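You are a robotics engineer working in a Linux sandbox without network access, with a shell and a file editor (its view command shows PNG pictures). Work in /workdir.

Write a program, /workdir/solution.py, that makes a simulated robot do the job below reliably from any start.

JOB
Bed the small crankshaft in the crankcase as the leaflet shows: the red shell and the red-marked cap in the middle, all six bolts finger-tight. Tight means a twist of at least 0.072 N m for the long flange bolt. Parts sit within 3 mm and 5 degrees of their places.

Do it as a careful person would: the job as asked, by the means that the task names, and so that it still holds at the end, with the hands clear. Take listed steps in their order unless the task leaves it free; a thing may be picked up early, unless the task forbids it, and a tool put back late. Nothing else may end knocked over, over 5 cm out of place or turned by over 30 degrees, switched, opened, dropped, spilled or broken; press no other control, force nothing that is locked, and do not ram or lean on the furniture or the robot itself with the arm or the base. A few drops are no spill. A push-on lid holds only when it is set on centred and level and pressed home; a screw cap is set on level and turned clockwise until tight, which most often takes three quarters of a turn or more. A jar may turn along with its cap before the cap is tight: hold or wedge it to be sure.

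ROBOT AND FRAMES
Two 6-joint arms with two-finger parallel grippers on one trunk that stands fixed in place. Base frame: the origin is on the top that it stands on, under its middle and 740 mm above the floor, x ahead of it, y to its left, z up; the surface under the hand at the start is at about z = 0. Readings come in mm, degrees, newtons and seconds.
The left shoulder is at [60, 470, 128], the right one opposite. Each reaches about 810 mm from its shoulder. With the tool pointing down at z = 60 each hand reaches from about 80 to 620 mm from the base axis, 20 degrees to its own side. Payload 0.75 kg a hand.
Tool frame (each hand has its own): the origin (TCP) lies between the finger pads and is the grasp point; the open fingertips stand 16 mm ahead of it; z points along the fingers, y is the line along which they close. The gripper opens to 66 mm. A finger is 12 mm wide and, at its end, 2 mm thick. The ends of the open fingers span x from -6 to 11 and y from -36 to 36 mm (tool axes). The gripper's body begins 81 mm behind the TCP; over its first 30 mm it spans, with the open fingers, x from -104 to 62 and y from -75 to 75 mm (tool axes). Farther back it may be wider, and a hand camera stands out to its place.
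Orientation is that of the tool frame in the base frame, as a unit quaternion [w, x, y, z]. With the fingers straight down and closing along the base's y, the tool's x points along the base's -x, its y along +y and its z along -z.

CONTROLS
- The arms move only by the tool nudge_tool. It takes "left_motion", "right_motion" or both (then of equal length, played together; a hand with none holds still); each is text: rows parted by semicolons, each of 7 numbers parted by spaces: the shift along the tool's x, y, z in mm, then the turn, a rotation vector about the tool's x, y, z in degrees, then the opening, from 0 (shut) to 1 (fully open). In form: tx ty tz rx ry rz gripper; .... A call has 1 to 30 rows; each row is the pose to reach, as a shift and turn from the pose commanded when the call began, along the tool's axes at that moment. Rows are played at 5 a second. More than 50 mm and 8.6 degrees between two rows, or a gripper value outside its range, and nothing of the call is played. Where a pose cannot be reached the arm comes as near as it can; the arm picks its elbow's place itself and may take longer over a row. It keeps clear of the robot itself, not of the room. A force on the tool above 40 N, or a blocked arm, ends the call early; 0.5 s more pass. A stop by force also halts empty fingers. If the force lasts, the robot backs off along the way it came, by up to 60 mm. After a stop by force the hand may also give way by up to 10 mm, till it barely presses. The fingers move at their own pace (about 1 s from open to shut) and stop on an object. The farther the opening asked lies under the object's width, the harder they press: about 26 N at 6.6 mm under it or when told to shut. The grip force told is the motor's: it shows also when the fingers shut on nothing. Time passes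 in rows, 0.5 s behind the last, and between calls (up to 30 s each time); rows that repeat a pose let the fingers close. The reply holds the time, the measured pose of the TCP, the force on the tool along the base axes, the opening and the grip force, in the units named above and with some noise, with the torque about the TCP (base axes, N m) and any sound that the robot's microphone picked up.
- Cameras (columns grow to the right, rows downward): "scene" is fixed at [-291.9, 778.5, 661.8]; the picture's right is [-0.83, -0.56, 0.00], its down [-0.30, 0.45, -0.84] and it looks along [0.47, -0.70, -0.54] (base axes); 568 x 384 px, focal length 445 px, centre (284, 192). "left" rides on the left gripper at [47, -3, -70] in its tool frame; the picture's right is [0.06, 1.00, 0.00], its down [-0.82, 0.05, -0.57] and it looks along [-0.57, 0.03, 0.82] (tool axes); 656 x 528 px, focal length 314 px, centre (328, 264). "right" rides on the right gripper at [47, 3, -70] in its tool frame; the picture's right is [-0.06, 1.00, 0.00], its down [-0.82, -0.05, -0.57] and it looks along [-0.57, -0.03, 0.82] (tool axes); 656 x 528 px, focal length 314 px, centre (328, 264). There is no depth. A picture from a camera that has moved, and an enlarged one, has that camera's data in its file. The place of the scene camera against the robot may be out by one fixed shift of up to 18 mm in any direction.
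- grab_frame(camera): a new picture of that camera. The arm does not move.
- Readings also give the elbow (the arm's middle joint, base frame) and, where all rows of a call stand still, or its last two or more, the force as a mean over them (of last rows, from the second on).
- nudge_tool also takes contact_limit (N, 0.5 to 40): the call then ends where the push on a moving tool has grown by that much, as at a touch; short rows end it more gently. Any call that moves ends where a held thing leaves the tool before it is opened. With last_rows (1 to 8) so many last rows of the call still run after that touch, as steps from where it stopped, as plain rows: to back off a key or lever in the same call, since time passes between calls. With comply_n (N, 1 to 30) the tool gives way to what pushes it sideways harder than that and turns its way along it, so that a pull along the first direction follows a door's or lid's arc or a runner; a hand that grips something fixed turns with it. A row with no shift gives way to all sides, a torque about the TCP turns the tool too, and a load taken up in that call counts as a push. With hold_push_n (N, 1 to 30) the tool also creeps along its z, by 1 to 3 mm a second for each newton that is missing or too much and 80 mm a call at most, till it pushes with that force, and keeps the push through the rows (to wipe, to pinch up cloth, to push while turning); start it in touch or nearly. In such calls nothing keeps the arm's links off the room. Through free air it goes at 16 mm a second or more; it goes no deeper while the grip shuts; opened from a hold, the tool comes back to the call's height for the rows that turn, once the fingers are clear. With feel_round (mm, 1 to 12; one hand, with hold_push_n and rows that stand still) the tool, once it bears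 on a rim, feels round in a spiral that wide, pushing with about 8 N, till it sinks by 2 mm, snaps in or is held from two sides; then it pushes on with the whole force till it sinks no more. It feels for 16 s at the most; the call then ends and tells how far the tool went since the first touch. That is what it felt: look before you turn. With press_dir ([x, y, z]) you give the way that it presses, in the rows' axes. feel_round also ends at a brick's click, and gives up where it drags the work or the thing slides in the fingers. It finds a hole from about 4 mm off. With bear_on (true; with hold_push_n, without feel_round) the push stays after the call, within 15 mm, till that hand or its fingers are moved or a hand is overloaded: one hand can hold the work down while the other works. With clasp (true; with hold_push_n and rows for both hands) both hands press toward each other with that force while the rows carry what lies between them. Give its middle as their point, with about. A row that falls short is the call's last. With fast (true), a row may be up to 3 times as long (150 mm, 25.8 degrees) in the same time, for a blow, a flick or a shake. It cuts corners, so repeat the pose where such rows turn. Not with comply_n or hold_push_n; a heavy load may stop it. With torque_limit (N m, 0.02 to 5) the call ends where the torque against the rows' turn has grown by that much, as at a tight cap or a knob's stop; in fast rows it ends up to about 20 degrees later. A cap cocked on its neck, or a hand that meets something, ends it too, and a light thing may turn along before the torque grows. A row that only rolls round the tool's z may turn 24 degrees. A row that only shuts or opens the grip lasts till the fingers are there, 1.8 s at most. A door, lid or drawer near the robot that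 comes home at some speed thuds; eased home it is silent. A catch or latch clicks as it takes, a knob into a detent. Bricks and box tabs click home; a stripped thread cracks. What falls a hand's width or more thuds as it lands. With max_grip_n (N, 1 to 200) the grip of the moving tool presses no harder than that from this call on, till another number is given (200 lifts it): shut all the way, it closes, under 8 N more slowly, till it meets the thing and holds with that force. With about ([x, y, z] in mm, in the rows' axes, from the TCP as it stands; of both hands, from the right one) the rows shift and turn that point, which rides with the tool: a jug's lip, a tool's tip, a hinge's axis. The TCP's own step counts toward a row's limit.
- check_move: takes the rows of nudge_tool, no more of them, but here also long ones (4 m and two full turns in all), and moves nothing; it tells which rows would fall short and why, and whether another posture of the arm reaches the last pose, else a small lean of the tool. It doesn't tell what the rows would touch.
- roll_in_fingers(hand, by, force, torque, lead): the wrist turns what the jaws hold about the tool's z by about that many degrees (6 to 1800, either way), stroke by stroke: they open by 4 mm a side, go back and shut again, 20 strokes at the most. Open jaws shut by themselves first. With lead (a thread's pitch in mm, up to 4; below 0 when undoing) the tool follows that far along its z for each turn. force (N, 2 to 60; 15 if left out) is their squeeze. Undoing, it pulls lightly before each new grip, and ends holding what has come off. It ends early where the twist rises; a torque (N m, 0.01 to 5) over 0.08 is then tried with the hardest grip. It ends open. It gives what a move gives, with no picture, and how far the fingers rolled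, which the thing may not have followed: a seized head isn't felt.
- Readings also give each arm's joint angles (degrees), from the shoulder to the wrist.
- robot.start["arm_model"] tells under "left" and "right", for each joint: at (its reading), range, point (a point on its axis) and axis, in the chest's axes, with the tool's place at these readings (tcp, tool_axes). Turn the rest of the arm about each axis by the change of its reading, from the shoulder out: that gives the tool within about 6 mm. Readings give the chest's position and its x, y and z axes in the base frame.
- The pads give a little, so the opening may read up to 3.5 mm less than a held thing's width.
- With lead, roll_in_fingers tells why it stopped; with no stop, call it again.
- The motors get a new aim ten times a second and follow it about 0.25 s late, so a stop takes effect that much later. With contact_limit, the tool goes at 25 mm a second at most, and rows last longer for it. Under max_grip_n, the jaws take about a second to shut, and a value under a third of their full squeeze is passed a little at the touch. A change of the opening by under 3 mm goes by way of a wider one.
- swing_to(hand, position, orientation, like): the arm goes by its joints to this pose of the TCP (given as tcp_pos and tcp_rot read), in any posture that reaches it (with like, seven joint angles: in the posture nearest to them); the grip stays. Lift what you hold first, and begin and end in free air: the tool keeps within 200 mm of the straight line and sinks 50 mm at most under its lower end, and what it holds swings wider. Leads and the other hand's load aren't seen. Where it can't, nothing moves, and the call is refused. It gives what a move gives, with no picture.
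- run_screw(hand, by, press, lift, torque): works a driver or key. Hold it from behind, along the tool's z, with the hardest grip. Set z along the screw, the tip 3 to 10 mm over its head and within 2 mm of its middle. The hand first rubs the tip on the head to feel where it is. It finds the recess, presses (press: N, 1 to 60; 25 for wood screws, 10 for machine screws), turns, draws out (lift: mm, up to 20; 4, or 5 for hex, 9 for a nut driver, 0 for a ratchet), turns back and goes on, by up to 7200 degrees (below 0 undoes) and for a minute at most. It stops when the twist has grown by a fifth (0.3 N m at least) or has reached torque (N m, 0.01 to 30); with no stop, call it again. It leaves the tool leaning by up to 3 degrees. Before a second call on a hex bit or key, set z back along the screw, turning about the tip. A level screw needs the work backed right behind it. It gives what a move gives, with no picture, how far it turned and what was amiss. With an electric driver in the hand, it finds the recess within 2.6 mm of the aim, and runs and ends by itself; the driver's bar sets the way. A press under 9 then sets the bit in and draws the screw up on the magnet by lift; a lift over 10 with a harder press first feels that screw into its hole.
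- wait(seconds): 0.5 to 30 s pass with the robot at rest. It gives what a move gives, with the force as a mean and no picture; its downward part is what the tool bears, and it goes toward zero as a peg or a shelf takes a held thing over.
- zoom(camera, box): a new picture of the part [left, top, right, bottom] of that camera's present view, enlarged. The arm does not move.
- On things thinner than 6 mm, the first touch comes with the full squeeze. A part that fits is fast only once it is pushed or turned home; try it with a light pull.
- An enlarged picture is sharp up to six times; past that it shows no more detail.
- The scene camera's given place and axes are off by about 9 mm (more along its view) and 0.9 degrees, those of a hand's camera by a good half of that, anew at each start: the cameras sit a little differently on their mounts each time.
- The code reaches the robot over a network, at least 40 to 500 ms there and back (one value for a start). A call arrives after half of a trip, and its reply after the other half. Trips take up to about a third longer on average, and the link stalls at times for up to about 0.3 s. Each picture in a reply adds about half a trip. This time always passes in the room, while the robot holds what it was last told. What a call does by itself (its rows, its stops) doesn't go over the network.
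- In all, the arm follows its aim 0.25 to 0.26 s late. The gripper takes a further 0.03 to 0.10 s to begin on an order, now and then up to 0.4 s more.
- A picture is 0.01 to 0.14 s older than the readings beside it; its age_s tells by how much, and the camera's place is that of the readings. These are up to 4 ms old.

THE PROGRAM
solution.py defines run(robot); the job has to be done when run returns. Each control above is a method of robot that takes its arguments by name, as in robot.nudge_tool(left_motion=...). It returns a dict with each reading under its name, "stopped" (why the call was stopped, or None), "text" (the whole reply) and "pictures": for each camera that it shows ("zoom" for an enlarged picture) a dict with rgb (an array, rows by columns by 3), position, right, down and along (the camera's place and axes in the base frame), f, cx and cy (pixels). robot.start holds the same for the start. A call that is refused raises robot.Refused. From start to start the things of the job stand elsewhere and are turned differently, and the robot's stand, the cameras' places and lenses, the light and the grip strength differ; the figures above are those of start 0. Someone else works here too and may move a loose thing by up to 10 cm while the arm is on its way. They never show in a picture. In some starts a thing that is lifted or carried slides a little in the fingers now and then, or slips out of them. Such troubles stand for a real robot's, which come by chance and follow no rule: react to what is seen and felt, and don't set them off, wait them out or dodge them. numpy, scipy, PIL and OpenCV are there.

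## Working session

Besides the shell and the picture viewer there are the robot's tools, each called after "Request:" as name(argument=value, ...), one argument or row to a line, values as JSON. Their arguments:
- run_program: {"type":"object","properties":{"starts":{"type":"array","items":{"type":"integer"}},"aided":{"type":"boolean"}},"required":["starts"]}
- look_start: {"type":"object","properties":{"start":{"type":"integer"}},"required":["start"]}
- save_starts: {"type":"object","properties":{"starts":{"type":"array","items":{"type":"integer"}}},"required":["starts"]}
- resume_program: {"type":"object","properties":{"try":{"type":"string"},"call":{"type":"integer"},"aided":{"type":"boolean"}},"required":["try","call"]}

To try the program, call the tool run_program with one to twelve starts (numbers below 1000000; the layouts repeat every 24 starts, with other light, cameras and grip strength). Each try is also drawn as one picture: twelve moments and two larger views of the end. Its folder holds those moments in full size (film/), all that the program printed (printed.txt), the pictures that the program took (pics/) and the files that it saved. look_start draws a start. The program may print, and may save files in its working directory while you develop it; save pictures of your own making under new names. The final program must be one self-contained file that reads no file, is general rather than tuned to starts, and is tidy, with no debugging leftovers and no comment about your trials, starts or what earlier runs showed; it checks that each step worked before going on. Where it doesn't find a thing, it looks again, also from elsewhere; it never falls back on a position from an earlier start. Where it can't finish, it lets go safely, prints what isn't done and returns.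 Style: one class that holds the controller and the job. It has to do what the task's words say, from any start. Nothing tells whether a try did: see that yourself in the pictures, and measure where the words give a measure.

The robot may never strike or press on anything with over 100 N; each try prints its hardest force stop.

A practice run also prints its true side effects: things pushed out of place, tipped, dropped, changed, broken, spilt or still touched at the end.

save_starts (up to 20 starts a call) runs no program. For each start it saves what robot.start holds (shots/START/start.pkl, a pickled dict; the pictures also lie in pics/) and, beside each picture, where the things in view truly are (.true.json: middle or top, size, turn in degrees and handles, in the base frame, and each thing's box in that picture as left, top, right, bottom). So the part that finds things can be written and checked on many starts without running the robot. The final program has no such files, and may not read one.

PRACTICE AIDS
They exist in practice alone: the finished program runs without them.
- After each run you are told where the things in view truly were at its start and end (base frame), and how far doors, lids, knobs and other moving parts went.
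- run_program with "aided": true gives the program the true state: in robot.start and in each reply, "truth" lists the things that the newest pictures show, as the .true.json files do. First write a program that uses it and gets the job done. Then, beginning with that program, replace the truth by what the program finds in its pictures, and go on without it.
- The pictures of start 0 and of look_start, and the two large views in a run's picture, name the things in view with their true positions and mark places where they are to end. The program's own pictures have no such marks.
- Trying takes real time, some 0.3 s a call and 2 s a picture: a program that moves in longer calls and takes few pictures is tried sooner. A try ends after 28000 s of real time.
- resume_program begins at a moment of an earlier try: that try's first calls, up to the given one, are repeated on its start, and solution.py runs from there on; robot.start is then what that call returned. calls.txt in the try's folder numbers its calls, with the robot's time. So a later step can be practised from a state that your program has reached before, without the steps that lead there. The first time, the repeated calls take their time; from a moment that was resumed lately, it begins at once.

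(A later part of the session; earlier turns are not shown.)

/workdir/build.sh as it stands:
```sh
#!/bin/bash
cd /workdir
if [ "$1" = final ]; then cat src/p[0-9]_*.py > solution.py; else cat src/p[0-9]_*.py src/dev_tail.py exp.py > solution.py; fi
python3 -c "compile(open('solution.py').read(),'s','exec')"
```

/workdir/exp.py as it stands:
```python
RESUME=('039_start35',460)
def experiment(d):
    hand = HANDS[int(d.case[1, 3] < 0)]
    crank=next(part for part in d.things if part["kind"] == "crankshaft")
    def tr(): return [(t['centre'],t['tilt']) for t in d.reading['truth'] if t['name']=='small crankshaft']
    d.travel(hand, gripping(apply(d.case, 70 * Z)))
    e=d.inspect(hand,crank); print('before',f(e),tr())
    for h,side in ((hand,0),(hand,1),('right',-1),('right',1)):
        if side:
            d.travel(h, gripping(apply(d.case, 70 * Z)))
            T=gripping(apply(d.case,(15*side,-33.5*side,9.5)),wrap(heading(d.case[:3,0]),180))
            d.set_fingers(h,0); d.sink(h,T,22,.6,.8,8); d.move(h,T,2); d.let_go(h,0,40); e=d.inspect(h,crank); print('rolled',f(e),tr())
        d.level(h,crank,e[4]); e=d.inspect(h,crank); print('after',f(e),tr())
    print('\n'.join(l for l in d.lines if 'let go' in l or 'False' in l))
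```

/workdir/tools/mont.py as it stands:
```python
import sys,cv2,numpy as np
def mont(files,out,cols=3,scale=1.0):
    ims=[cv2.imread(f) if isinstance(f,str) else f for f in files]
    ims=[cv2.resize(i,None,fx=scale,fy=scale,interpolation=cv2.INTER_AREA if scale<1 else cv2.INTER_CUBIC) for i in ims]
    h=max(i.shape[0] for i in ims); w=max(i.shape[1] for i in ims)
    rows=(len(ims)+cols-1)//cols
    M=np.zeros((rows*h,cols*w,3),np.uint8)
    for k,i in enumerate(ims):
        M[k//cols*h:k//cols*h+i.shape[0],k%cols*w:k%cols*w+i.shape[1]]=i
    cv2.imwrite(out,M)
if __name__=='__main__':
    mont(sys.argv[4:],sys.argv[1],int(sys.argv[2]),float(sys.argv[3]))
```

Request:
run_program(
  starts=[100,101,102,103,104,105,106,107,108,109],
  aided=false,
)

```text
start 100: the program ran to its end; ended at 2275 s after 1531 calls; force stops 0; side effects: none; picture: runs/043_start100/film.png
truly, at the start (base frame, mm): small crankshaft middle [210.0, 255.0, 42.0], turned -103.0 degrees; copper bearing shell middle [61.0, 310.0, 21.0], turned -120.0 degrees; narrow main cap middle [226.0, -237.0, 14.0], turned -83.0 degrees; red bearing shell middle [9.0, 220.0, 21.0], turned -120.0 degrees; wide main cap middle [228.0, -172.0, 14.0], turned -68.0 degrees; copper bearing shell middle [35.0, 265.0, 21.0], turned -120.0 degrees; narrow main cap middle [278.0, -371.0, 14.0], turned -115.0 degrees; long flange bolt middle [54.0, -261.0, 29.0], turned -65.0 degrees; long flange bolt middle [96.0, -241.0, 29.0], turned -65.0 degrees; long flange bolt middle [74.0, -303.0, 29.0], turned -65.0 degrees; long flange bolt middle [116.0, -283.0, 29.0], turned -65.0 degrees; long flange bolt middle [94.0, -344.0, 29.0], turned -65.0 degrees; long flange bolt middle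 [135.0, -324.0, 29.0], turned -65.0 degrees; grey bench bin middle [590.0, 450.0, 38.0], turned -94.0 degrees; long bolt holder middle [95.0, -293.0, 15.0], turned -65.0 degrees; leaflet middle [450.0, -66.0, 133.0], turned -105.0 degrees
truly, at the end (base frame, mm): small crankshaft middle [160.0, -11.0, 72.0], turned -90.0 degrees; narrow main cap middle [160.0, 45.0, 86.0], turned -90.0 degrees; wide main cap middle [160.0, -20.0, 86.0], turned -90.0 degrees; narrow main cap middle [160.0, -87.0, 86.0], turned -90.0 degrees; long flange bolt middle [187.0, -20.0, 85.0], turned -106.0 degrees; long flange bolt middle [134.0, -20.0, 85.0], turned -127.0 degrees; long flange bolt middle [186.0, 46.0, 85.0], turned -104.0 degrees; long flange bolt middle [133.0, 46.0, 85.0], turned -106.0 degrees; long flange bolt middle [187.0, -86.0, 85.0], turned 133.0 degrees; long flange bolt middle [134.0, -86.0, 85.0], turned -107.0 degrees; long bolt holder middle [97.0, -281.0, 15.0], turned -66.0 degrees; crankshaft holder middle [208.0, 246.0, 19.0], turned -103.0 degrees; shell holder middle [40.0, 251.0, 12.0], turned -120.0 degrees; leaflet middle [450.0, -66.0, 133.0], turned -105.0 degrees
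Done: the crankshaft is bedded and all six bolts are finger-tight.

start 101: the program ran to its end; ended at 2194 s after 1332 calls; force stops 0; side effects: none; picture: runs/043_start101/film.png
truly, at the start (base frame, mm): small crankshaft middle [277.0, 236.0, 42.0], turned -88.0 degrees; copper bearing shell middle [20.0, 250.0, 21.0], turned -84.0 degrees; narrow main cap middle [294.0, -288.0, 14.0], turned -81.0 degrees; red bearing shell middle [32.0, 146.0, 21.0], turned -84.0 degrees; wide main cap middle [298.0, -160.0, 14.0], turned -68.0 degrees; copper bearing shell middle [26.0, 198.0, 21.0], turned -84.0 degrees; narrow main cap middle [250.0, -363.0, 14.0], turned -79.0 degrees; long flange bolt middle [16.0, -206.0, 29.0], turned -115.0 degrees; long flange bolt middle [58.0, -226.0, 29.0], turned -115.0 degrees; long flange bolt middle [-3.0, -248.0, 29.0], turned -115.0 degrees; long flange bolt middle [38.0, -268.0, 29.0], turned -115.0 degrees; long flange bolt middle [-23.0, -289.0, 29.0], turned -115.0 degrees; long flange bolt middle [19.0, -309.0, 29.0], turned -115.0 degrees; grey bench bin middle [590.0, 450.0, 38.0], turned -94.0 degrees; crankshaft holder middle [277.0, 227.0, 19.0], turned -88.0 degrees; leaflet middle [463.0, -107.0, 133.0], turned -91.0 degrees
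truly, at the end (base frame, mm): small crankshaft middle [160.0, -11.0, 72.0], turned -90.0 degrees; narrow main cap middle [160.0, 46.0, 86.0], turned -90.0 degrees; wide main cap middle [160.0, -20.0, 86.0], turned -90.0 degrees; narrow main cap middle [160.0, -87.0, 86.0], turned -90.0 degrees; long flange bolt middle [187.0, -20.0, 85.0], turned -107.0 degrees; long flange bolt middle [133.0, 46.0, 85.0], turned -107.0 degrees; long flange bolt middle [186.0, 46.0, 85.0], turned -100.0 degrees; long flange bolt middle [134.0, -86.0, 85.0], turned -108.0 degrees; long flange bolt middle [187.0, -86.0, 85.0], turned -126.0 degrees; long bolt holder middle [17.0, -257.0, 15.0], turned -115.0 degrees; crankshaft holder middle [277.0, 227.0, 19.0], turned -88.0 degrees; shell holder middle [26.0, 198.0, 12.0], turned -84.0 degrees; leaflet middle [463.0, -107.0, 133.0], turned -91.0 degrees
Done: the crankshaft is bedded and all six bolts are finger-tight.

start 102: the program ran to its end; ended at 2380 s after 1409 calls; force stops 0; side effects: none; picture: runs/043_start102/film.png
truly, at the start (base frame, mm): small crankshaft middle [195.0, 284.0, 42.0], turned -78.0 degrees; copper bearing shell middle [19.0, 243.0, 21.0], turned -61.0 degrees; narrow main cap middle [184.0, -198.0, 14.0], turned -62.0 degrees; red bearing shell middle [70.0, 153.0, 21.0], turned -61.0 degrees; wide main cap middle [272.0, -191.0, 14.0], turned -93.0 degrees; copper bearing shell middle [44.0, 198.0, 21.0], turned -61.0 degrees; narrow main cap middle [204.0, -272.0, 14.0], turned -110.0 degrees; long flange bolt middle [36.0, -202.0, 29.0], turned -111.0 degrees; long flange bolt middle [19.0, -245.0, 29.0], turned -111.0 degrees; long flange bolt middle [62.0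, -262.0, 29.0], turned -111.0 degrees; long flange bolt middle [2.0, -288.0, 29.0], turned -111.0 degrees; long flange bolt middle [45.0, -305.0, 29.0], turned -111.0 degrees; grey bench bin middle [590.0, 450.0, 38.0], turned -94.0 degrees; crankshaft holder middle [197.0, 275.0, 19.0], turned -78.0 degrees
truly, at the end (base frame, mm): small crankshaft middle [160.0, -11.0, 72.0], turned -90.0 degrees; narrow main cap middle [160.0, 46.0, 86.0], turned -90.0 degrees; wide main cap middle [160.0, -20.0, 86.0], turned -90.0 degrees; narrow main cap middle [160.0, -87.0, 86.0], turned -90.0 degrees; long flange bolt middle [134.0, -20.0, 85.0], turned -122.0 degrees; long flange bolt middle [187.0, -20.0, 85.0], turned -105.0 degrees; long flange bolt middle [134.0, 46.0, 85.0], turned -167.0 degrees; long flange bolt middle [187.0, 46.0, 85.0], turned -107.0 degrees; long flange bolt middle [133.0, -86.0, 85.0], turned -104.0 degrees; long flange bolt middle [186.0, -86.0, 85.0], turned -166.0 degrees; crankshaft holder middle [197.0, 275.0, 19.0], turned -78.0 degrees; long bolt holder middle [40.0, -250.0, 15.0], turned -112.0 degrees; shell holder middle [44.0, 199.0, 12.0], turned -61.0 degrees; leaflet middle [477.0, -73.0, 133.0], turned -76.0 degrees
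Done: the crankshaft is bedded and all six bolts are finger-tight.

start 103: the program ran to its end; ended at 2657 s after 1528 calls; force stops 0; side effects: none; picture: runs/043_start103/film.png
truly, at the start (base frame, mm): small crankshaft middle [226.0, 350.0, 42.0], turned -65.0 degrees; copper bearing shell middle [20.0, 312.0, 21.0], turned -83.0 degrees; narrow main cap middle [155.0, -191.0, 14.0], turned -63.0 degrees; red bearing shell middle [33.0, 209.0, 21.0], turned -83.0 degrees; wide main cap middle [242.0, -173.0, 14.0], turned -128.0 degrees; copper bearing shell middle [27.0, 260.0, 21.0], turned -83.0 degrees; narrow main cap middle [332.0, -232.0, 14.0], turned -66.0 degrees; long flange bolt middle [10.0, -195.0, 29.0], turned -105.0 degrees; long flange bolt middle [55.0, -206.0, 29.0], turned -105.0 degrees; long flange bolt middle [-1.0, -239.0, 29.0], turned -105.0 degrees; long flange bolt middle [43.0, -251.0, 29.0], turned -105.0 degrees; long flange bolt middle [-13.0, -284.0, 29.0], turned -105.0 degrees; long flange bolt middle [31.0, -295.0, 29.0], turned -105.0 degrees; leaflet middle [446.0, 65.0, 133.0], turned -94.0 degrees; crankshaft holder middle [230.0, 341.0, 19.0], turned -65.0 degrees; shell holder middle [27.0, 260.0, 12.0], turned -83.0 degrees
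truly, at the end (base frame, mm): small crankshaft middle [160.0, 39.0, 72.0], turned -90.0 degrees; narrow main cap middle [160.0, 96.0, 86.0], turned -90.0 degrees; wide main cap middle [160.0, 30.0, 86.0], turned -90.0 degrees; narrow main cap middle [160.0, -36.0, 86.0], turned -90.0 degrees; long flange bolt middle [134.0, -36.0, 85.0], turned -109.0 degrees; long flange bolt middle [187.0, -36.0, 85.0], turned -106.0 degrees; long flange bolt middle [133.0, 30.0, 85.0], turned -125.0 degrees; long flange bolt middle [186.0, 30.0, 85.0], turned -106.0 degrees; long flange bolt middle [133.0, 96.0, 85.0], turned -150.0 degrees; long flange bolt middle [186.0, 96.0, 85.0], turned -107.0 degrees; crankshaft holder middle [230.0, 341.0, 19.0], turned -65.0 degrees; long bolt holder middle [21.0, -245.0, 15.0], turned -105.0 degrees; shell holder middle [28.0, 259.0, 12.0], turned -83.0 degrees; leaflet middle [446.0, 65.0, 133.0], turned -94.0 degrees
Done: the crankshaft is bedded and all six bolts are finger-tight.

start 104: the program ran to its end; ended at 3320 s after 1722 calls; force stops 0; side effects: none; picture: runs/043_start104/film.png
truly, at the start (base frame, mm): small crankshaft middle [237.0, 389.0, 42.0], turned -124.0 degrees; copper bearing shell middle [-3.0, 327.0, 21.0], turned -54.0 degrees; narrow main cap middle [132.0, -108.0, 14.0], turned -110.0 degrees; red bearing shell middle [59.0, 243.0, 21.0], turned -54.0 degrees; wide main cap middle [249.0, -111.0, 14.0], turned -69.0 degrees; copper bearing shell middle [28.0, 285.0, 21.0], turned -54.0 degrees; narrow main cap middle [209.0, -237.0, 14.0], turned -127.0 degrees; long flange bolt middle [4.0, -129.0, 29.0], turned -90.0 degrees; long flange bolt middle [50.0, -129.0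, 29.0], turned -90.0 degrees; long flange bolt middle [4.0, -175.0, 29.0], turned -90.0 degrees; long flange bolt middle [50.0, -175.0, 29.0], turned -90.0 degrees; long flange bolt middle [5.0, -221.0, 29.0], turned -90.0 degrees; long flange bolt middle [51.0, -221.0, 29.0], turned -90.0 degrees; leaflet middle [475.0, 191.0, 133.0], turned -84.0 degrees; crankshaft holder middle [231.0, 381.0, 19.0], turned -124.0 degrees; shell holder middle [28.0, 285.0, 12.0], turned -54.0 degrees
truly, at the end (base frame, mm): small crankshaft middle [160.0, 90.0, 72.0], turned -90.0 degrees; narrow main cap middle [160.0, 14.0, 86.0], turned -90.0 degrees; wide main cap middle [160.0, 80.0, 86.0], turned -90.0 degrees; narrow main cap middle [160.0, 146.0, 86.0], turned -90.0 degrees; long flange bolt middle [133.0, 14.0, 85.0], turned -167.0 degrees; long flange bolt middle [186.0, 14.0, 85.0], turned -106.0 degrees; long flange bolt middle [133.0, 80.0, 85.0], turned -105.0 degrees; long flange bolt middle [186.0, 80.0, 85.0], turned -104.0 degrees; long flange bolt middle [133.0, 146.0, 85.0], turned -107.0 degrees; long flange bolt middle [186.0, 146.0, 85.0], turned -125.0 degrees; shell holder middle [28.0, 285.0, 12.0], turned -53.0 degrees; crankshaft holder middle [231.0, 381.0, 19.0], turned -124.0 degrees; long bolt holder middle [27.0, -175.0, 15.0], turned -90.0 degrees; leaflet middle [475.0, 191.0, 133.0], turned -84.0 degrees
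Done: the crankshaft is bedded and all six bolts are finger-tight.

start 105: the program ran to its end; ended at 2242 s after 1471 calls; force stops 0; side effects: none; picture: runs/043_start105/film.png
truly, at the start (base frame, mm): small crankshaft middle [252.0, 315.0, 42.0], turned -115.0 degrees; copper bearing shell middle [125.0, 335.0, 21.0], turned -92.0 degrees; narrow main cap middle [246.0, -292.0, 14.0], turned -76.0 degrees; red bearing shell middle [121.0, 231.0, 21.0], turned -92.0 degrees; wide main cap middle [201.0, -168.0, 14.0], turned -88.0 degrees; copper bearing shell middle [123.0, 283.0, 21.0], turned -92.0 degrees; narrow main cap middle [315.0, -352.0, 14.0], turned -116.0 degrees; long flange bolt middle [69.0, -189.0, 29.0], turned -115.0 degrees; long flange bolt middle [50.0, -231.0, 29.0], turned -115.0 degrees; long flange bolt middle [92.0, -250.0, 29.0], turned -115.0 degrees; long flange bolt middle [31.0, -272.0, 29.0], turned -115.0 degrees; long flange bolt middle [72.0, -292.0, 29.0], turned -115.0 degrees; leaflet middle [403.0, -57.0, 133.0], turned -89.0 degrees; crankshaft holder middle [248.0, 307.0, 19.0], turned -115.0 degrees; shell holder middle [123.0, 283.0, 12.0], turned -92.0 degrees; long bolt holder middle [71.0, -240.0, 15.0], turned -115.0 degrees
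truly, at the end (base frame, mm): small crankshaft middle [160.0, -11.0, 72.0], turned -90.0 degrees; narrow main cap middle [160.0, -87.0, 86.0], turned -90.0 degrees; wide main cap middle [160.0, -20.0, 86.0], turned -90.0 degrees; narrow main cap middle [160.0, 46.0, 86.0], turned -90.0 degrees; long flange bolt middle [134.0, -20.0, 85.0], turned -165.0 degrees; long flange bolt middle [187.0, -20.0, 85.0], turned -108.0 degrees; long flange bolt middle [133.0, 46.0, 85.0], turned -107.0 degrees; long flange bolt middle [186.0, 46.0, 85.0], turned -166.0 degrees; long flange bolt middle [134.0, -86.0, 85.0], turned -108.0 degrees; long flange bolt middle [187.0, -86.0, 85.0], turned -105.0 degrees; shell holder middle [122.0, 283.0, 12.0], turned -92.0 degrees; long bolt holder middle [71.0, -240.0, 15.0], turned -115.0 degrees; crankshaft holder middle [248.0, 307.0, 19.0], turned -115.0 degrees; leaflet middle [403.0, -57.0, 133.0], turned -89.0 degrees
Done: the crankshaft is bedded and all six bolts are finger-tight.

start 106: the program ran to its end; ended at 2861 s after 1618 calls; force stops 0; side effects: none; picture: runs/043_start106/film.png
truly, at the start (base frame, mm): small crankshaft middle [230.0, 323.0, 42.0], turned -104.0 degrees; copper bearing shell middle [-10.0, 325.0, 21.0], turned -70.0 degrees; narrow main cap middle [212.0, -136.0, 14.0], turned -62.0 degrees; red bearing shell middle [26.0, 228.0, 21.0], turned -70.0 degrees; wide main cap middle [134.0, -64.0, 14.0], turned -91.0 degrees; copper bearing shell middle [8.0, 276.0, 21.0], turned -70.0 degrees; narrow main cap middle [268.0, -252.0, 14.0], turned -78.0 degrees; long flange bolt middle [87.0, -172.0, 29.0], turned -114.0 degrees; long flange bolt middle [129.0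, -191.0, 29.0], turned -114.0 degrees; long flange bolt middle [68.0, -214.0, 29.0], turned -114.0 degrees; long flange bolt middle [110.0, -233.0, 29.0], turned -114.0 degrees; long flange bolt middle [49.0, -256.0, 29.0], turned -114.0 degrees; long flange bolt middle [91.0, -275.0, 29.0], turned -114.0 degrees; leaflet middle [455.0, 44.0, 133.0], turned -76.0 degrees; crankshaft holder middle [228.0, 314.0, 19.0], turned -104.0 degrees; long bolt holder middle [89.0, -224.0, 15.0], turned -114.0 degrees
truly, at the end (base frame, mm): small crankshaft middle [160.0, 89.0, 72.0], turned -90.0 degrees; narrow main cap middle [160.0, 14.0, 86.0], turned -90.0 degrees; wide main cap middle [160.0, 80.0, 86.0], turned -90.0 degrees; narrow main cap middle [160.0, 146.0, 86.0], turned -91.0 degrees; long flange bolt middle [133.0, 14.0, 85.0], turned -167.0 degrees; long flange bolt middle [187.0, 14.0, 85.0], turned -107.0 degrees; long flange bolt middle [134.0, 80.0, 85.0], turned -106.0 degrees; long flange bolt middle [186.0, 80.0, 85.0], turned -167.0 degrees; long flange bolt middle [134.0, 146.0, 85.0], turned -106.0 degrees; long flange bolt middle [186.0, 146.0, 85.0], turned -167.0 degrees; long bolt holder middle [89.0, -223.0, 15.0], turned -114.0 degrees; crankshaft holder middle [228.0, 314.0, 19.0], turned -104.0 degrees; shell holder middle [9.0, 276.0, 12.0], turned -70.0 degrees; leaflet middle [455.0, 44.0, 133.0], turned -76.0 degrees
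Done: the crankshaft is bedded and all six bolts are finger-tight.

start 107: the program ran to its end; ended at 2342 s after 1371 calls; force stops 0; side effects: none; picture: runs/043_start107/film.png
truly, at the start (base frame, mm): small crankshaft middle [47.0, -249.0, 42.0], turned 83.0 degrees; copper bearing shell middle [261.0, -265.0, 21.0], turned 110.0 degrees; narrow main cap middle [37.0, 295.0, 14.0], turned 100.0 degrees; red bearing shell middle [226.0, -167.0, 21.0], turned 110.0 degrees; wide main cap middle [65.0, 211.0, 14.0], turned 92.0 degrees; copper bearing shell middle [244.0, -216.0, 21.0], turned 110.0 degrees; narrow main cap middle [209.0, 245.0, 14.0], turned 54.0 degrees; long flange bolt middle [341.0, 151.0, 29.0], turned 89.0 degrees; long flange bolt middle [295.0, 151.0, 29.0], turned 89.0 degrees; long flange bolt middle [341.0, 197.0, 29.0], turned 89.0 degrees; long flange bolt middle [295.0, 197.0, 29.0], turned 89.0 degrees; long flange bolt middle [342.0, 243.0, 29.0], turned 89.0 degrees; long flange bolt middle [296.0, 243.0, 29.0], turned 89.0 degrees; long bolt holder middle [318.0, 197.0, 15.0], turned 89.0 degrees; shell holder middle [244.0, -216.0, 12.0], turned 110.0 degrees; crankshaft holder middle [48.0, -240.0, 19.0], turned 83.0 degrees
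truly, at the end (base frame, mm): small crankshaft middle [140.0, 10.0, 72.0], turned 90.0 degrees; narrow main cap middle [140.0, 86.0, 86.0], turned 90.0 degrees; wide main cap middle [140.0, 20.0, 86.0], turned 90.0 degrees; narrow main cap middle [140.0, -46.0, 86.0], turned 90.0 degrees; long flange bolt middle [114.0, 20.0, 85.0], turned 73.0 degrees; long flange bolt middle [167.0, 20.0, 85.0], turned 74.0 degrees; long flange bolt middle [113.0, -46.0, 85.0], turned 14.0 degrees; long flange bolt middle [114.0, 86.0, 85.0], turned 12.0 degrees; long flange bolt middle [166.0, -46.0, 85.0], turned 14.0 degrees; crankshaft holder middle [48.0, -240.0, 19.0], turned 83.0 degrees; shell holder middle [244.0, -215.0, 12.0], turned 109.0 degrees; long bolt holder middle [318.0, 197.0, 15.0], turned 89.0 degrees
Done: the crankshaft is bedded and all six bolts are finger-tight.

start 108: the program ran to its end; ended at 1948 s after 1310 calls; force stops 0; side effects: none; picture: runs/043_start108/film.png
truly, at the start (base frame, mm): small crankshaft middle [185.0, 332.0, 42.0], turned -87.0 degrees; copper bearing shell middle [-33.0, 280.0, 21.0], turned -59.0 degrees; narrow main cap middle [134.0, -175.0, 14.0], turned -80.0 degrees; red bearing shell middle [21.0, 192.0, 21.0], turned -59.0 degrees; wide main cap middle [239.0, -195.0, 14.0], turned -91.0 degrees; copper bearing shell middle [-6.0, 236.0, 21.0], turned -59.0 degrees; narrow main cap middle [141.0, -292.0, 14.0], turned -79.0 degrees; long flange bolt middle [18.0, -237.0, 29.0], turned -89.0 degrees; long flange bolt middle [64.0, -236.0, 29.0], turned -89.0 degrees; long flange bolt middle [18.0, -283.0, 29.0], turned -89.0 degrees; long flange bolt middle [64.0, -282.0,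 29.0], turned -89.0 degrees; long flange bolt middle [19.0, -329.0, 29.0], turned -89.0 degrees; long flange bolt middle [65.0, -328.0, 29.0], turned -89.0 degrees; grey bench bin middle [590.0, 450.0, 38.0], turned -94.0 degrees; crankshaft holder middle [185.0, 322.0, 19.0], turned -87.0 degrees; long bolt holder middle [41.0, -282.0, 15.0], turned -89.0 degrees
truly, at the end (base frame, mm): small crankshaft middle [160.0, -10.0, 72.0], turned -90.0 degrees; narrow main cap middle [160.0, 46.0, 86.0], turned -90.0 degrees; wide main cap middle [160.0, -20.0, 86.0], turned -90.0 degrees; narrow main cap middle [160.0, -86.0, 86.0], turned -90.0 degrees; long flange bolt middle [134.0, -20.0, 85.0], turned -105.0 degrees; long flange bolt middle [187.0, -20.0, 85.0], turned -121.0 degrees; long flange bolt middle [134.0, 46.0, 85.0], turned -158.0 degrees; long flange bolt middle [187.0, 46.0, 85.0], turned -122.0 degrees; long flange bolt middle [134.0, -86.0, 85.0], turned 77.0 degrees; long flange bolt middle [187.0, -86.0, 85.0], turned -166.0 degrees; crankshaft holder middle [185.0, 322.0, 19.0], turned -87.0 degrees; long bolt holder middle [41.0, -283.0, 15.0], turned -89.0 degrees; shell holder middle [-6.0, 236.0, 12.0], turned -59.0 degrees; leaflet middle [444.0, -44.0, 133.0], turned -73.0 degrees
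Done: the crankshaft is bedded and all six bolts are finger-tight.

start 109: the program ran to its end; ended at 2515 s after 1658 calls; force stops 0; side effects: none; picture: runs/043_start109/film.png
truly, at the start (base frame, mm): small crankshaft middle [241.0, 391.0, 42.0], turned -117.0 degrees; copper bearing shell middle [16.0, 281.0, 21.0], turned -99.0 degrees; narrow main cap middle [305.0, -130.0, 14.0], turned -49.0 degrees; red bearing shell middle [-1.0, 178.0, 21.0], turned -99.0 degrees; wide main cap middle [187.0, -70.0, 14.0], turned -86.0 degrees; copper bearing shell middle [8.0, 229.0, 21.0], turned -99.0 degrees; narrow main cap middle [131.0, -247.0, 14.0], turned -74.0 degrees; long flange bolt middle [69.0, -89.0, 29.0], turned -92.0 degrees; long flange bolt middle [115.0, -91.0, 29.0], turned -92.0 degrees; long flange bolt middle [67.0, -135.0, 29.0], turned -92.0 degrees; long flange bolt middle [113.0, -137.0, 29.0], turned -92.0 degrees; long flange bolt middle [65.0, -181.0, 29.0], turned -92.0 degrees; long flange bolt middle [111.0, -183.0, 29.0], turned -92.0 degrees; leaflet middle [464.0, -31.0, 133.0], turned -92.0 degrees; long bolt holder middle [90.0, -136.0, 15.0], turned -92.0 degrees; crankshaft holder middle [237.0, 382.0, 19.0], turned -117.0 degrees
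truly, at the end (base frame, mm): small crankshaft middle [160.0, 89.0, 72.0], turned -90.0 degrees; narrow main cap middle [160.0, 14.0, 86.0], turned -91.0 degrees; wide main cap middle [160.0, 80.0, 86.0], turned -89.0 degrees; narrow main cap middle [160.0, 146.0, 86.0], turned -90.0 degrees; long flange bolt middle [186.0, 14.0, 85.0], turned -128.0 degrees; long flange bolt middle [133.0, 14.0, 85.0], turned -131.0 degrees; long flange bolt middle [186.0, 80.0, 85.0], turned -106.0 degrees; long flange bolt middle [133.0, 80.0, 85.0], turned -107.0 degrees; long flange bolt middle [186.0, 146.0, 85.0], turned -106.0 degrees; long flange bolt middle [133.0, 146.0, 85.0], turned -108.0 degrees; crankshaft holder middle [237.0, 382.0, 19.0], turned -117.0 degrees; shell holder middle [8.0, 229.0, 12.0], turned -99.0 degrees; long bolt holder middle [90.0, -135.0, 15.0], turned -92.0 degrees; leaflet middle [464.0, -31.0, 133.0], turned -92.0 degrees
Done: the crankshaft is bedded and all six bolts are finger-tight.
```

```bash
cd /workdir && cp solution.py /workdir/tools/solution_v1.py; ls runs/043_start101 runs/043_start101/film; ls runs/043_start101/pics | tail -5; head -5 runs/043_start101/calls.txt; grep -c . runs/043_start101/calls.txt; for s in 100 101 102 103 104 105 106 107 108 109; do echo $s $(grep -ci -E "stopp|left the tool|thud" runs/043_start$s/calls.txt) $(grep -c swing_to runs/043_start$s/calls.txt); done
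```

```text
runs/043_start101:
calls.txt
film
film.png
pics
printed.txt
solution.py

runs/043_start101/film:
00_0s.png
01_48s.png
02_104s.png
03_224s.png
04_346s.png
05_529s.png
06_769s.png
07_949s.png
08_1172s.png
09_1516s.png
10_1865s.png
11_2194s.png
892_zoom.png
989_left.json
989_left.png
996_zoom.json
996_zoom.png
1 0.8 s swing_to
2 2.3 s nudge_tool
3 6.5 s nudge_tool
4 7.4 s swing_to
5 8.9 s nudge_tool
1332
100 0 3
101 0 2
102 0 2
103 0 2
104 0 2
105 0 2
106 0 2
107 0 2
108 0 3
109 0 2
```

View /workdir/runs/043_start101/film.png

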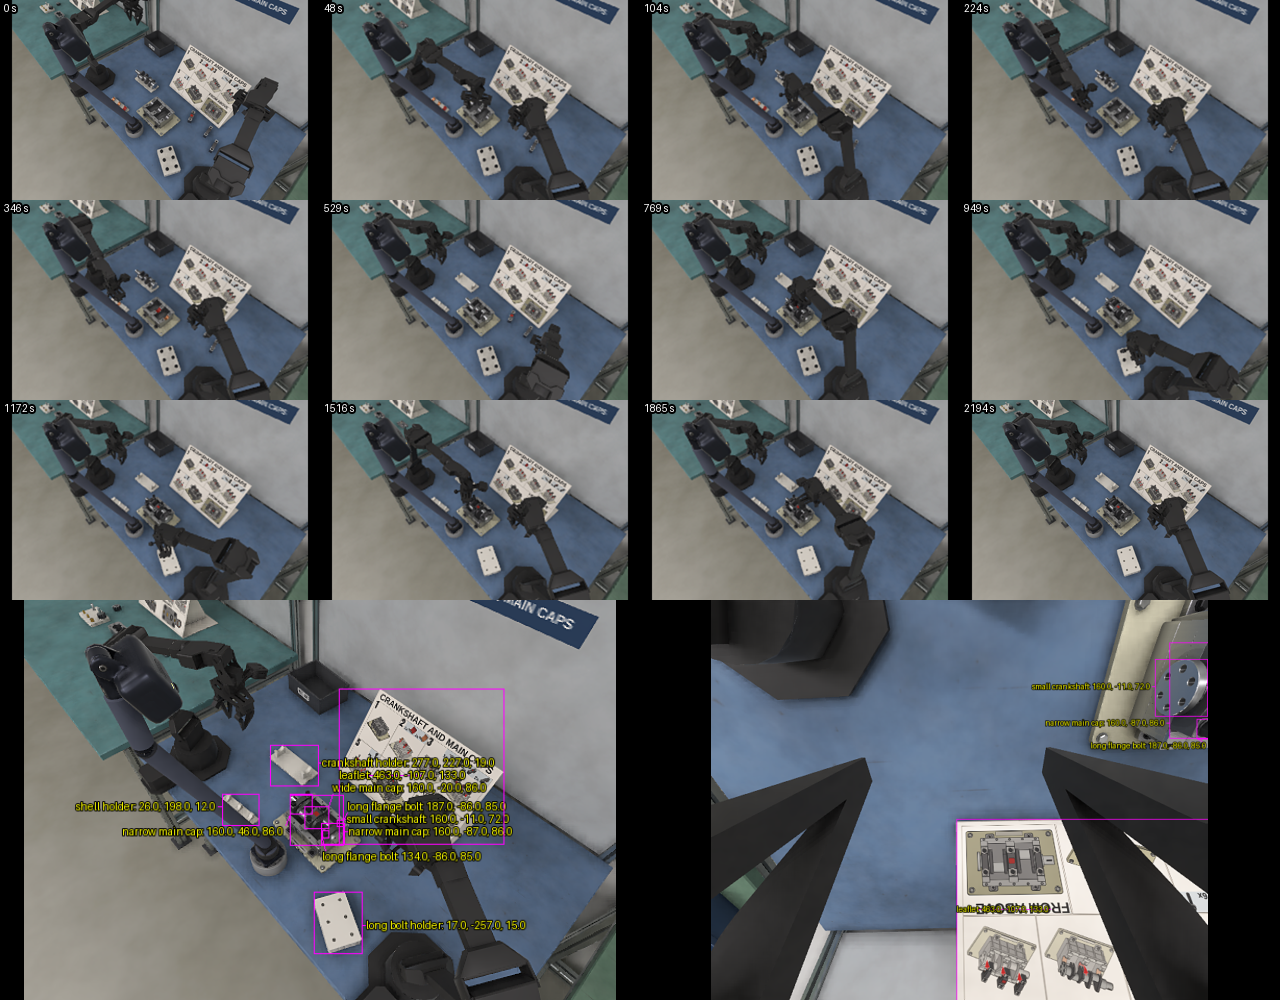

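```bash
cd /workdir && cat > tools/ends.py <<'EOF'
import sys,glob,os,cv2; sys.path.insert(0,'/workdir/tools')
from mont import mont
ims=[]
for d in sorted(glob.glob(f'/workdir/runs/{sys.argv[1]}_start*')):
    p=max(glob.glob(d+'/pics/*.png'),key=lambda p:int(os.path.basename(p).split('_')[0]))
    im=cv2.imread(p)[:400,60:600]; im=cv2.resize(im,(400,296),interpolation=cv2.INTER_AREA); cv2.putText(im,d.split('start')[1],(5,20),0,.7,(0,255,255),2); ims.append(im)
if os.path.exists('/workdir/view/a.png'): os.remove('/workdir/view/a.png')
mont(ims,'/workdir/view/a.png',4)
EOF
python3 tools/ends.py 043
```

```text
(no output)
```

View /workdir/view/a.png

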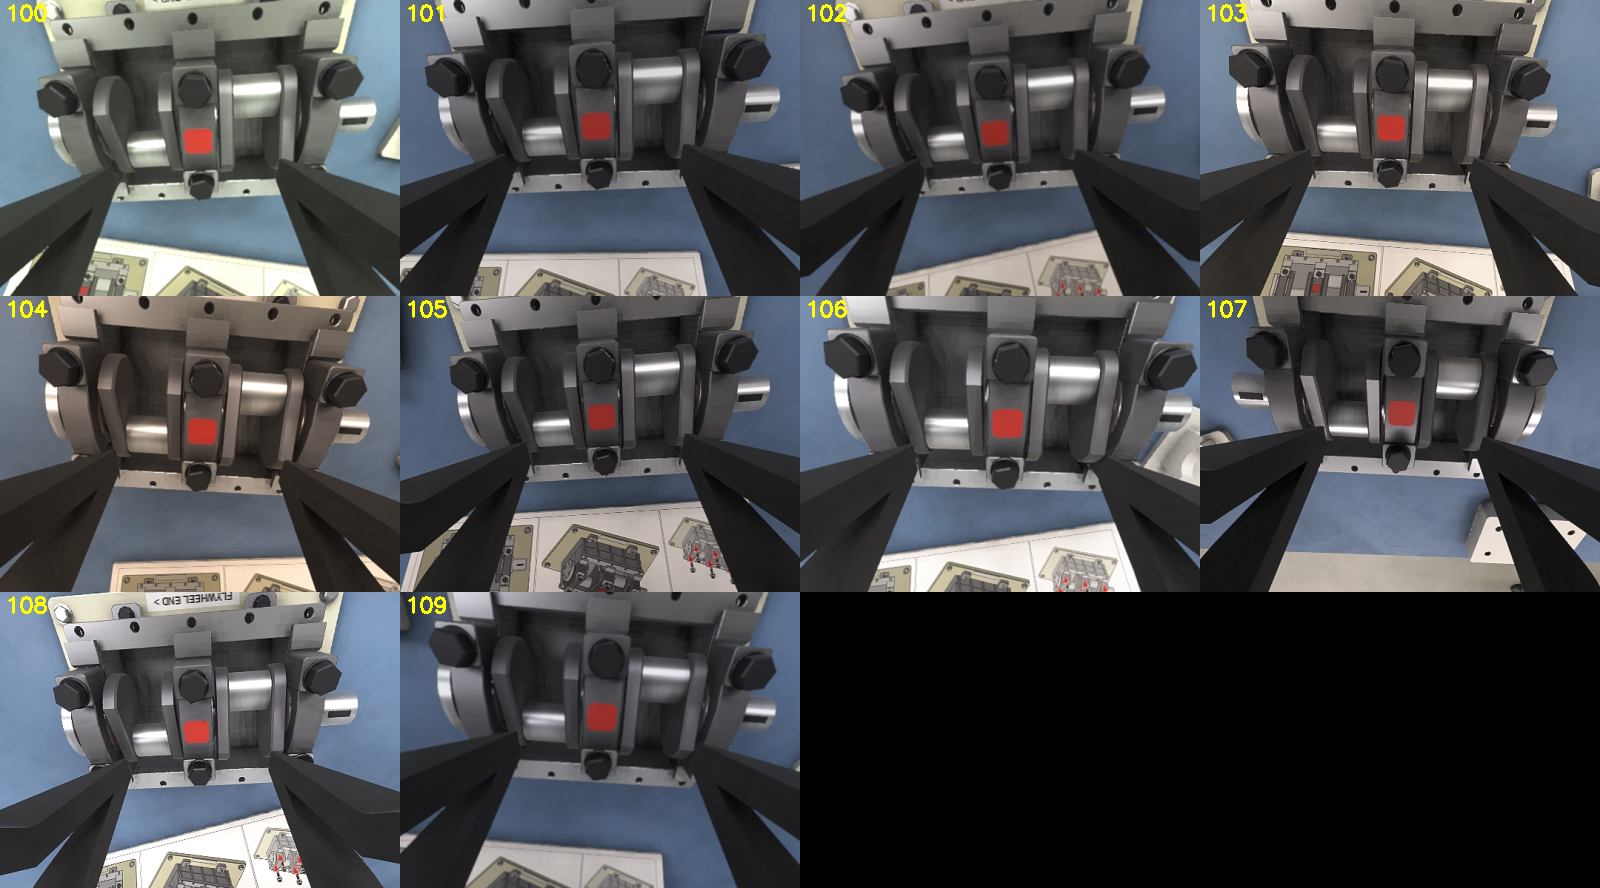

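```bash
cd /workdir && ls runs/00[1-4]*/pics | head -40; ls runs/043_start107/pics | sort -n | grep png | tail -8; ls view
```

```text
runs/002_start1/pics:
000_left.json
000_left.png
000_right.json
000_right.png
000_scene.json
000_scene.png

runs/004_start5/pics:
000_left.json
000_left.png
000_right.json
000_right.png
000_scene.json
000_scene.png
001_zoom.json
001_zoom.png
002_zoom.json
002_zoom.png
003_zoom.json
003_zoom.png
1102_left.png
1108_zoom.png
1205_left.png
1212_zoom.png
1324_right.png
1331_zoom.png
1432_right.png
1438_left.png
a.png
m1.png
m2.png
```

```bash
cd /workdir && python3 - <<'EOF'
import sys,glob,os,cv2; sys.path.insert(0,'/workdir/tools')
from mont import mont
fs=['runs/004_start5/pics/001_zoom.png','runs/004_start5/pics/002_zoom.png','runs/004_start5/pics/003_zoom.png']+[f'runs/043_start107/pics/{n}' for n in ('1102_left.png','1205_left.png','1324_right.png')]
ims=[cv2.resize(cv2.imread(f),(560,420),interpolation=cv2.INTER_AREA) for f in fs]
os.remove('view/a.png'); mont(ims,'view/a.png',3)
EOF
```

```text
(no output)
```

View /workdir/view/a.png

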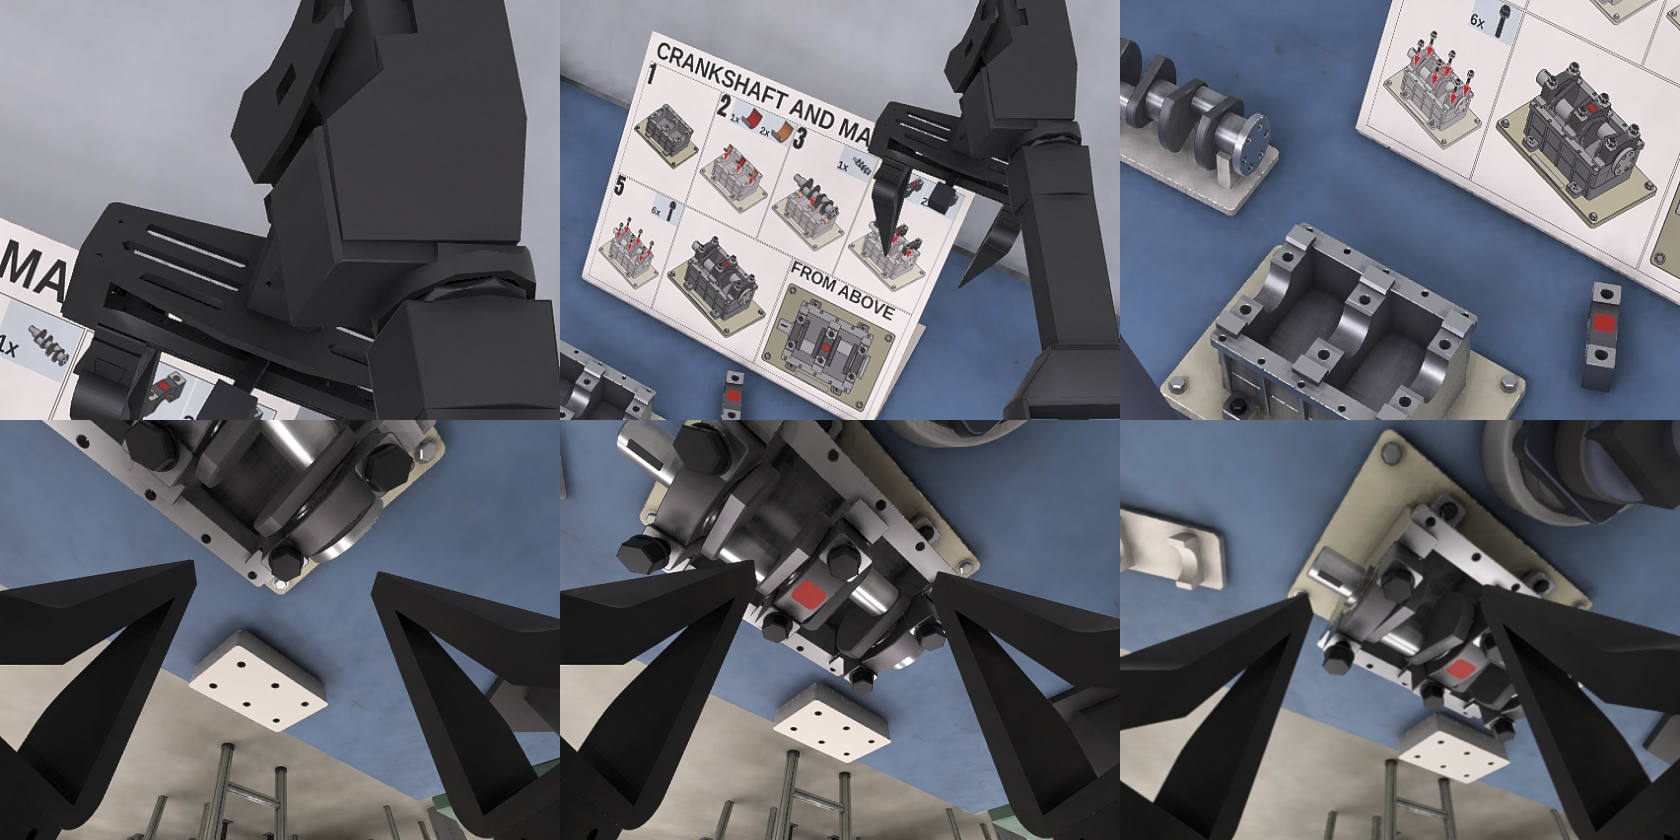

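```bash
cd /workdir && printf 'def experiment(d):\n    d.work()\n' > exp.py && ./build.sh
```

```text
(no output)
```

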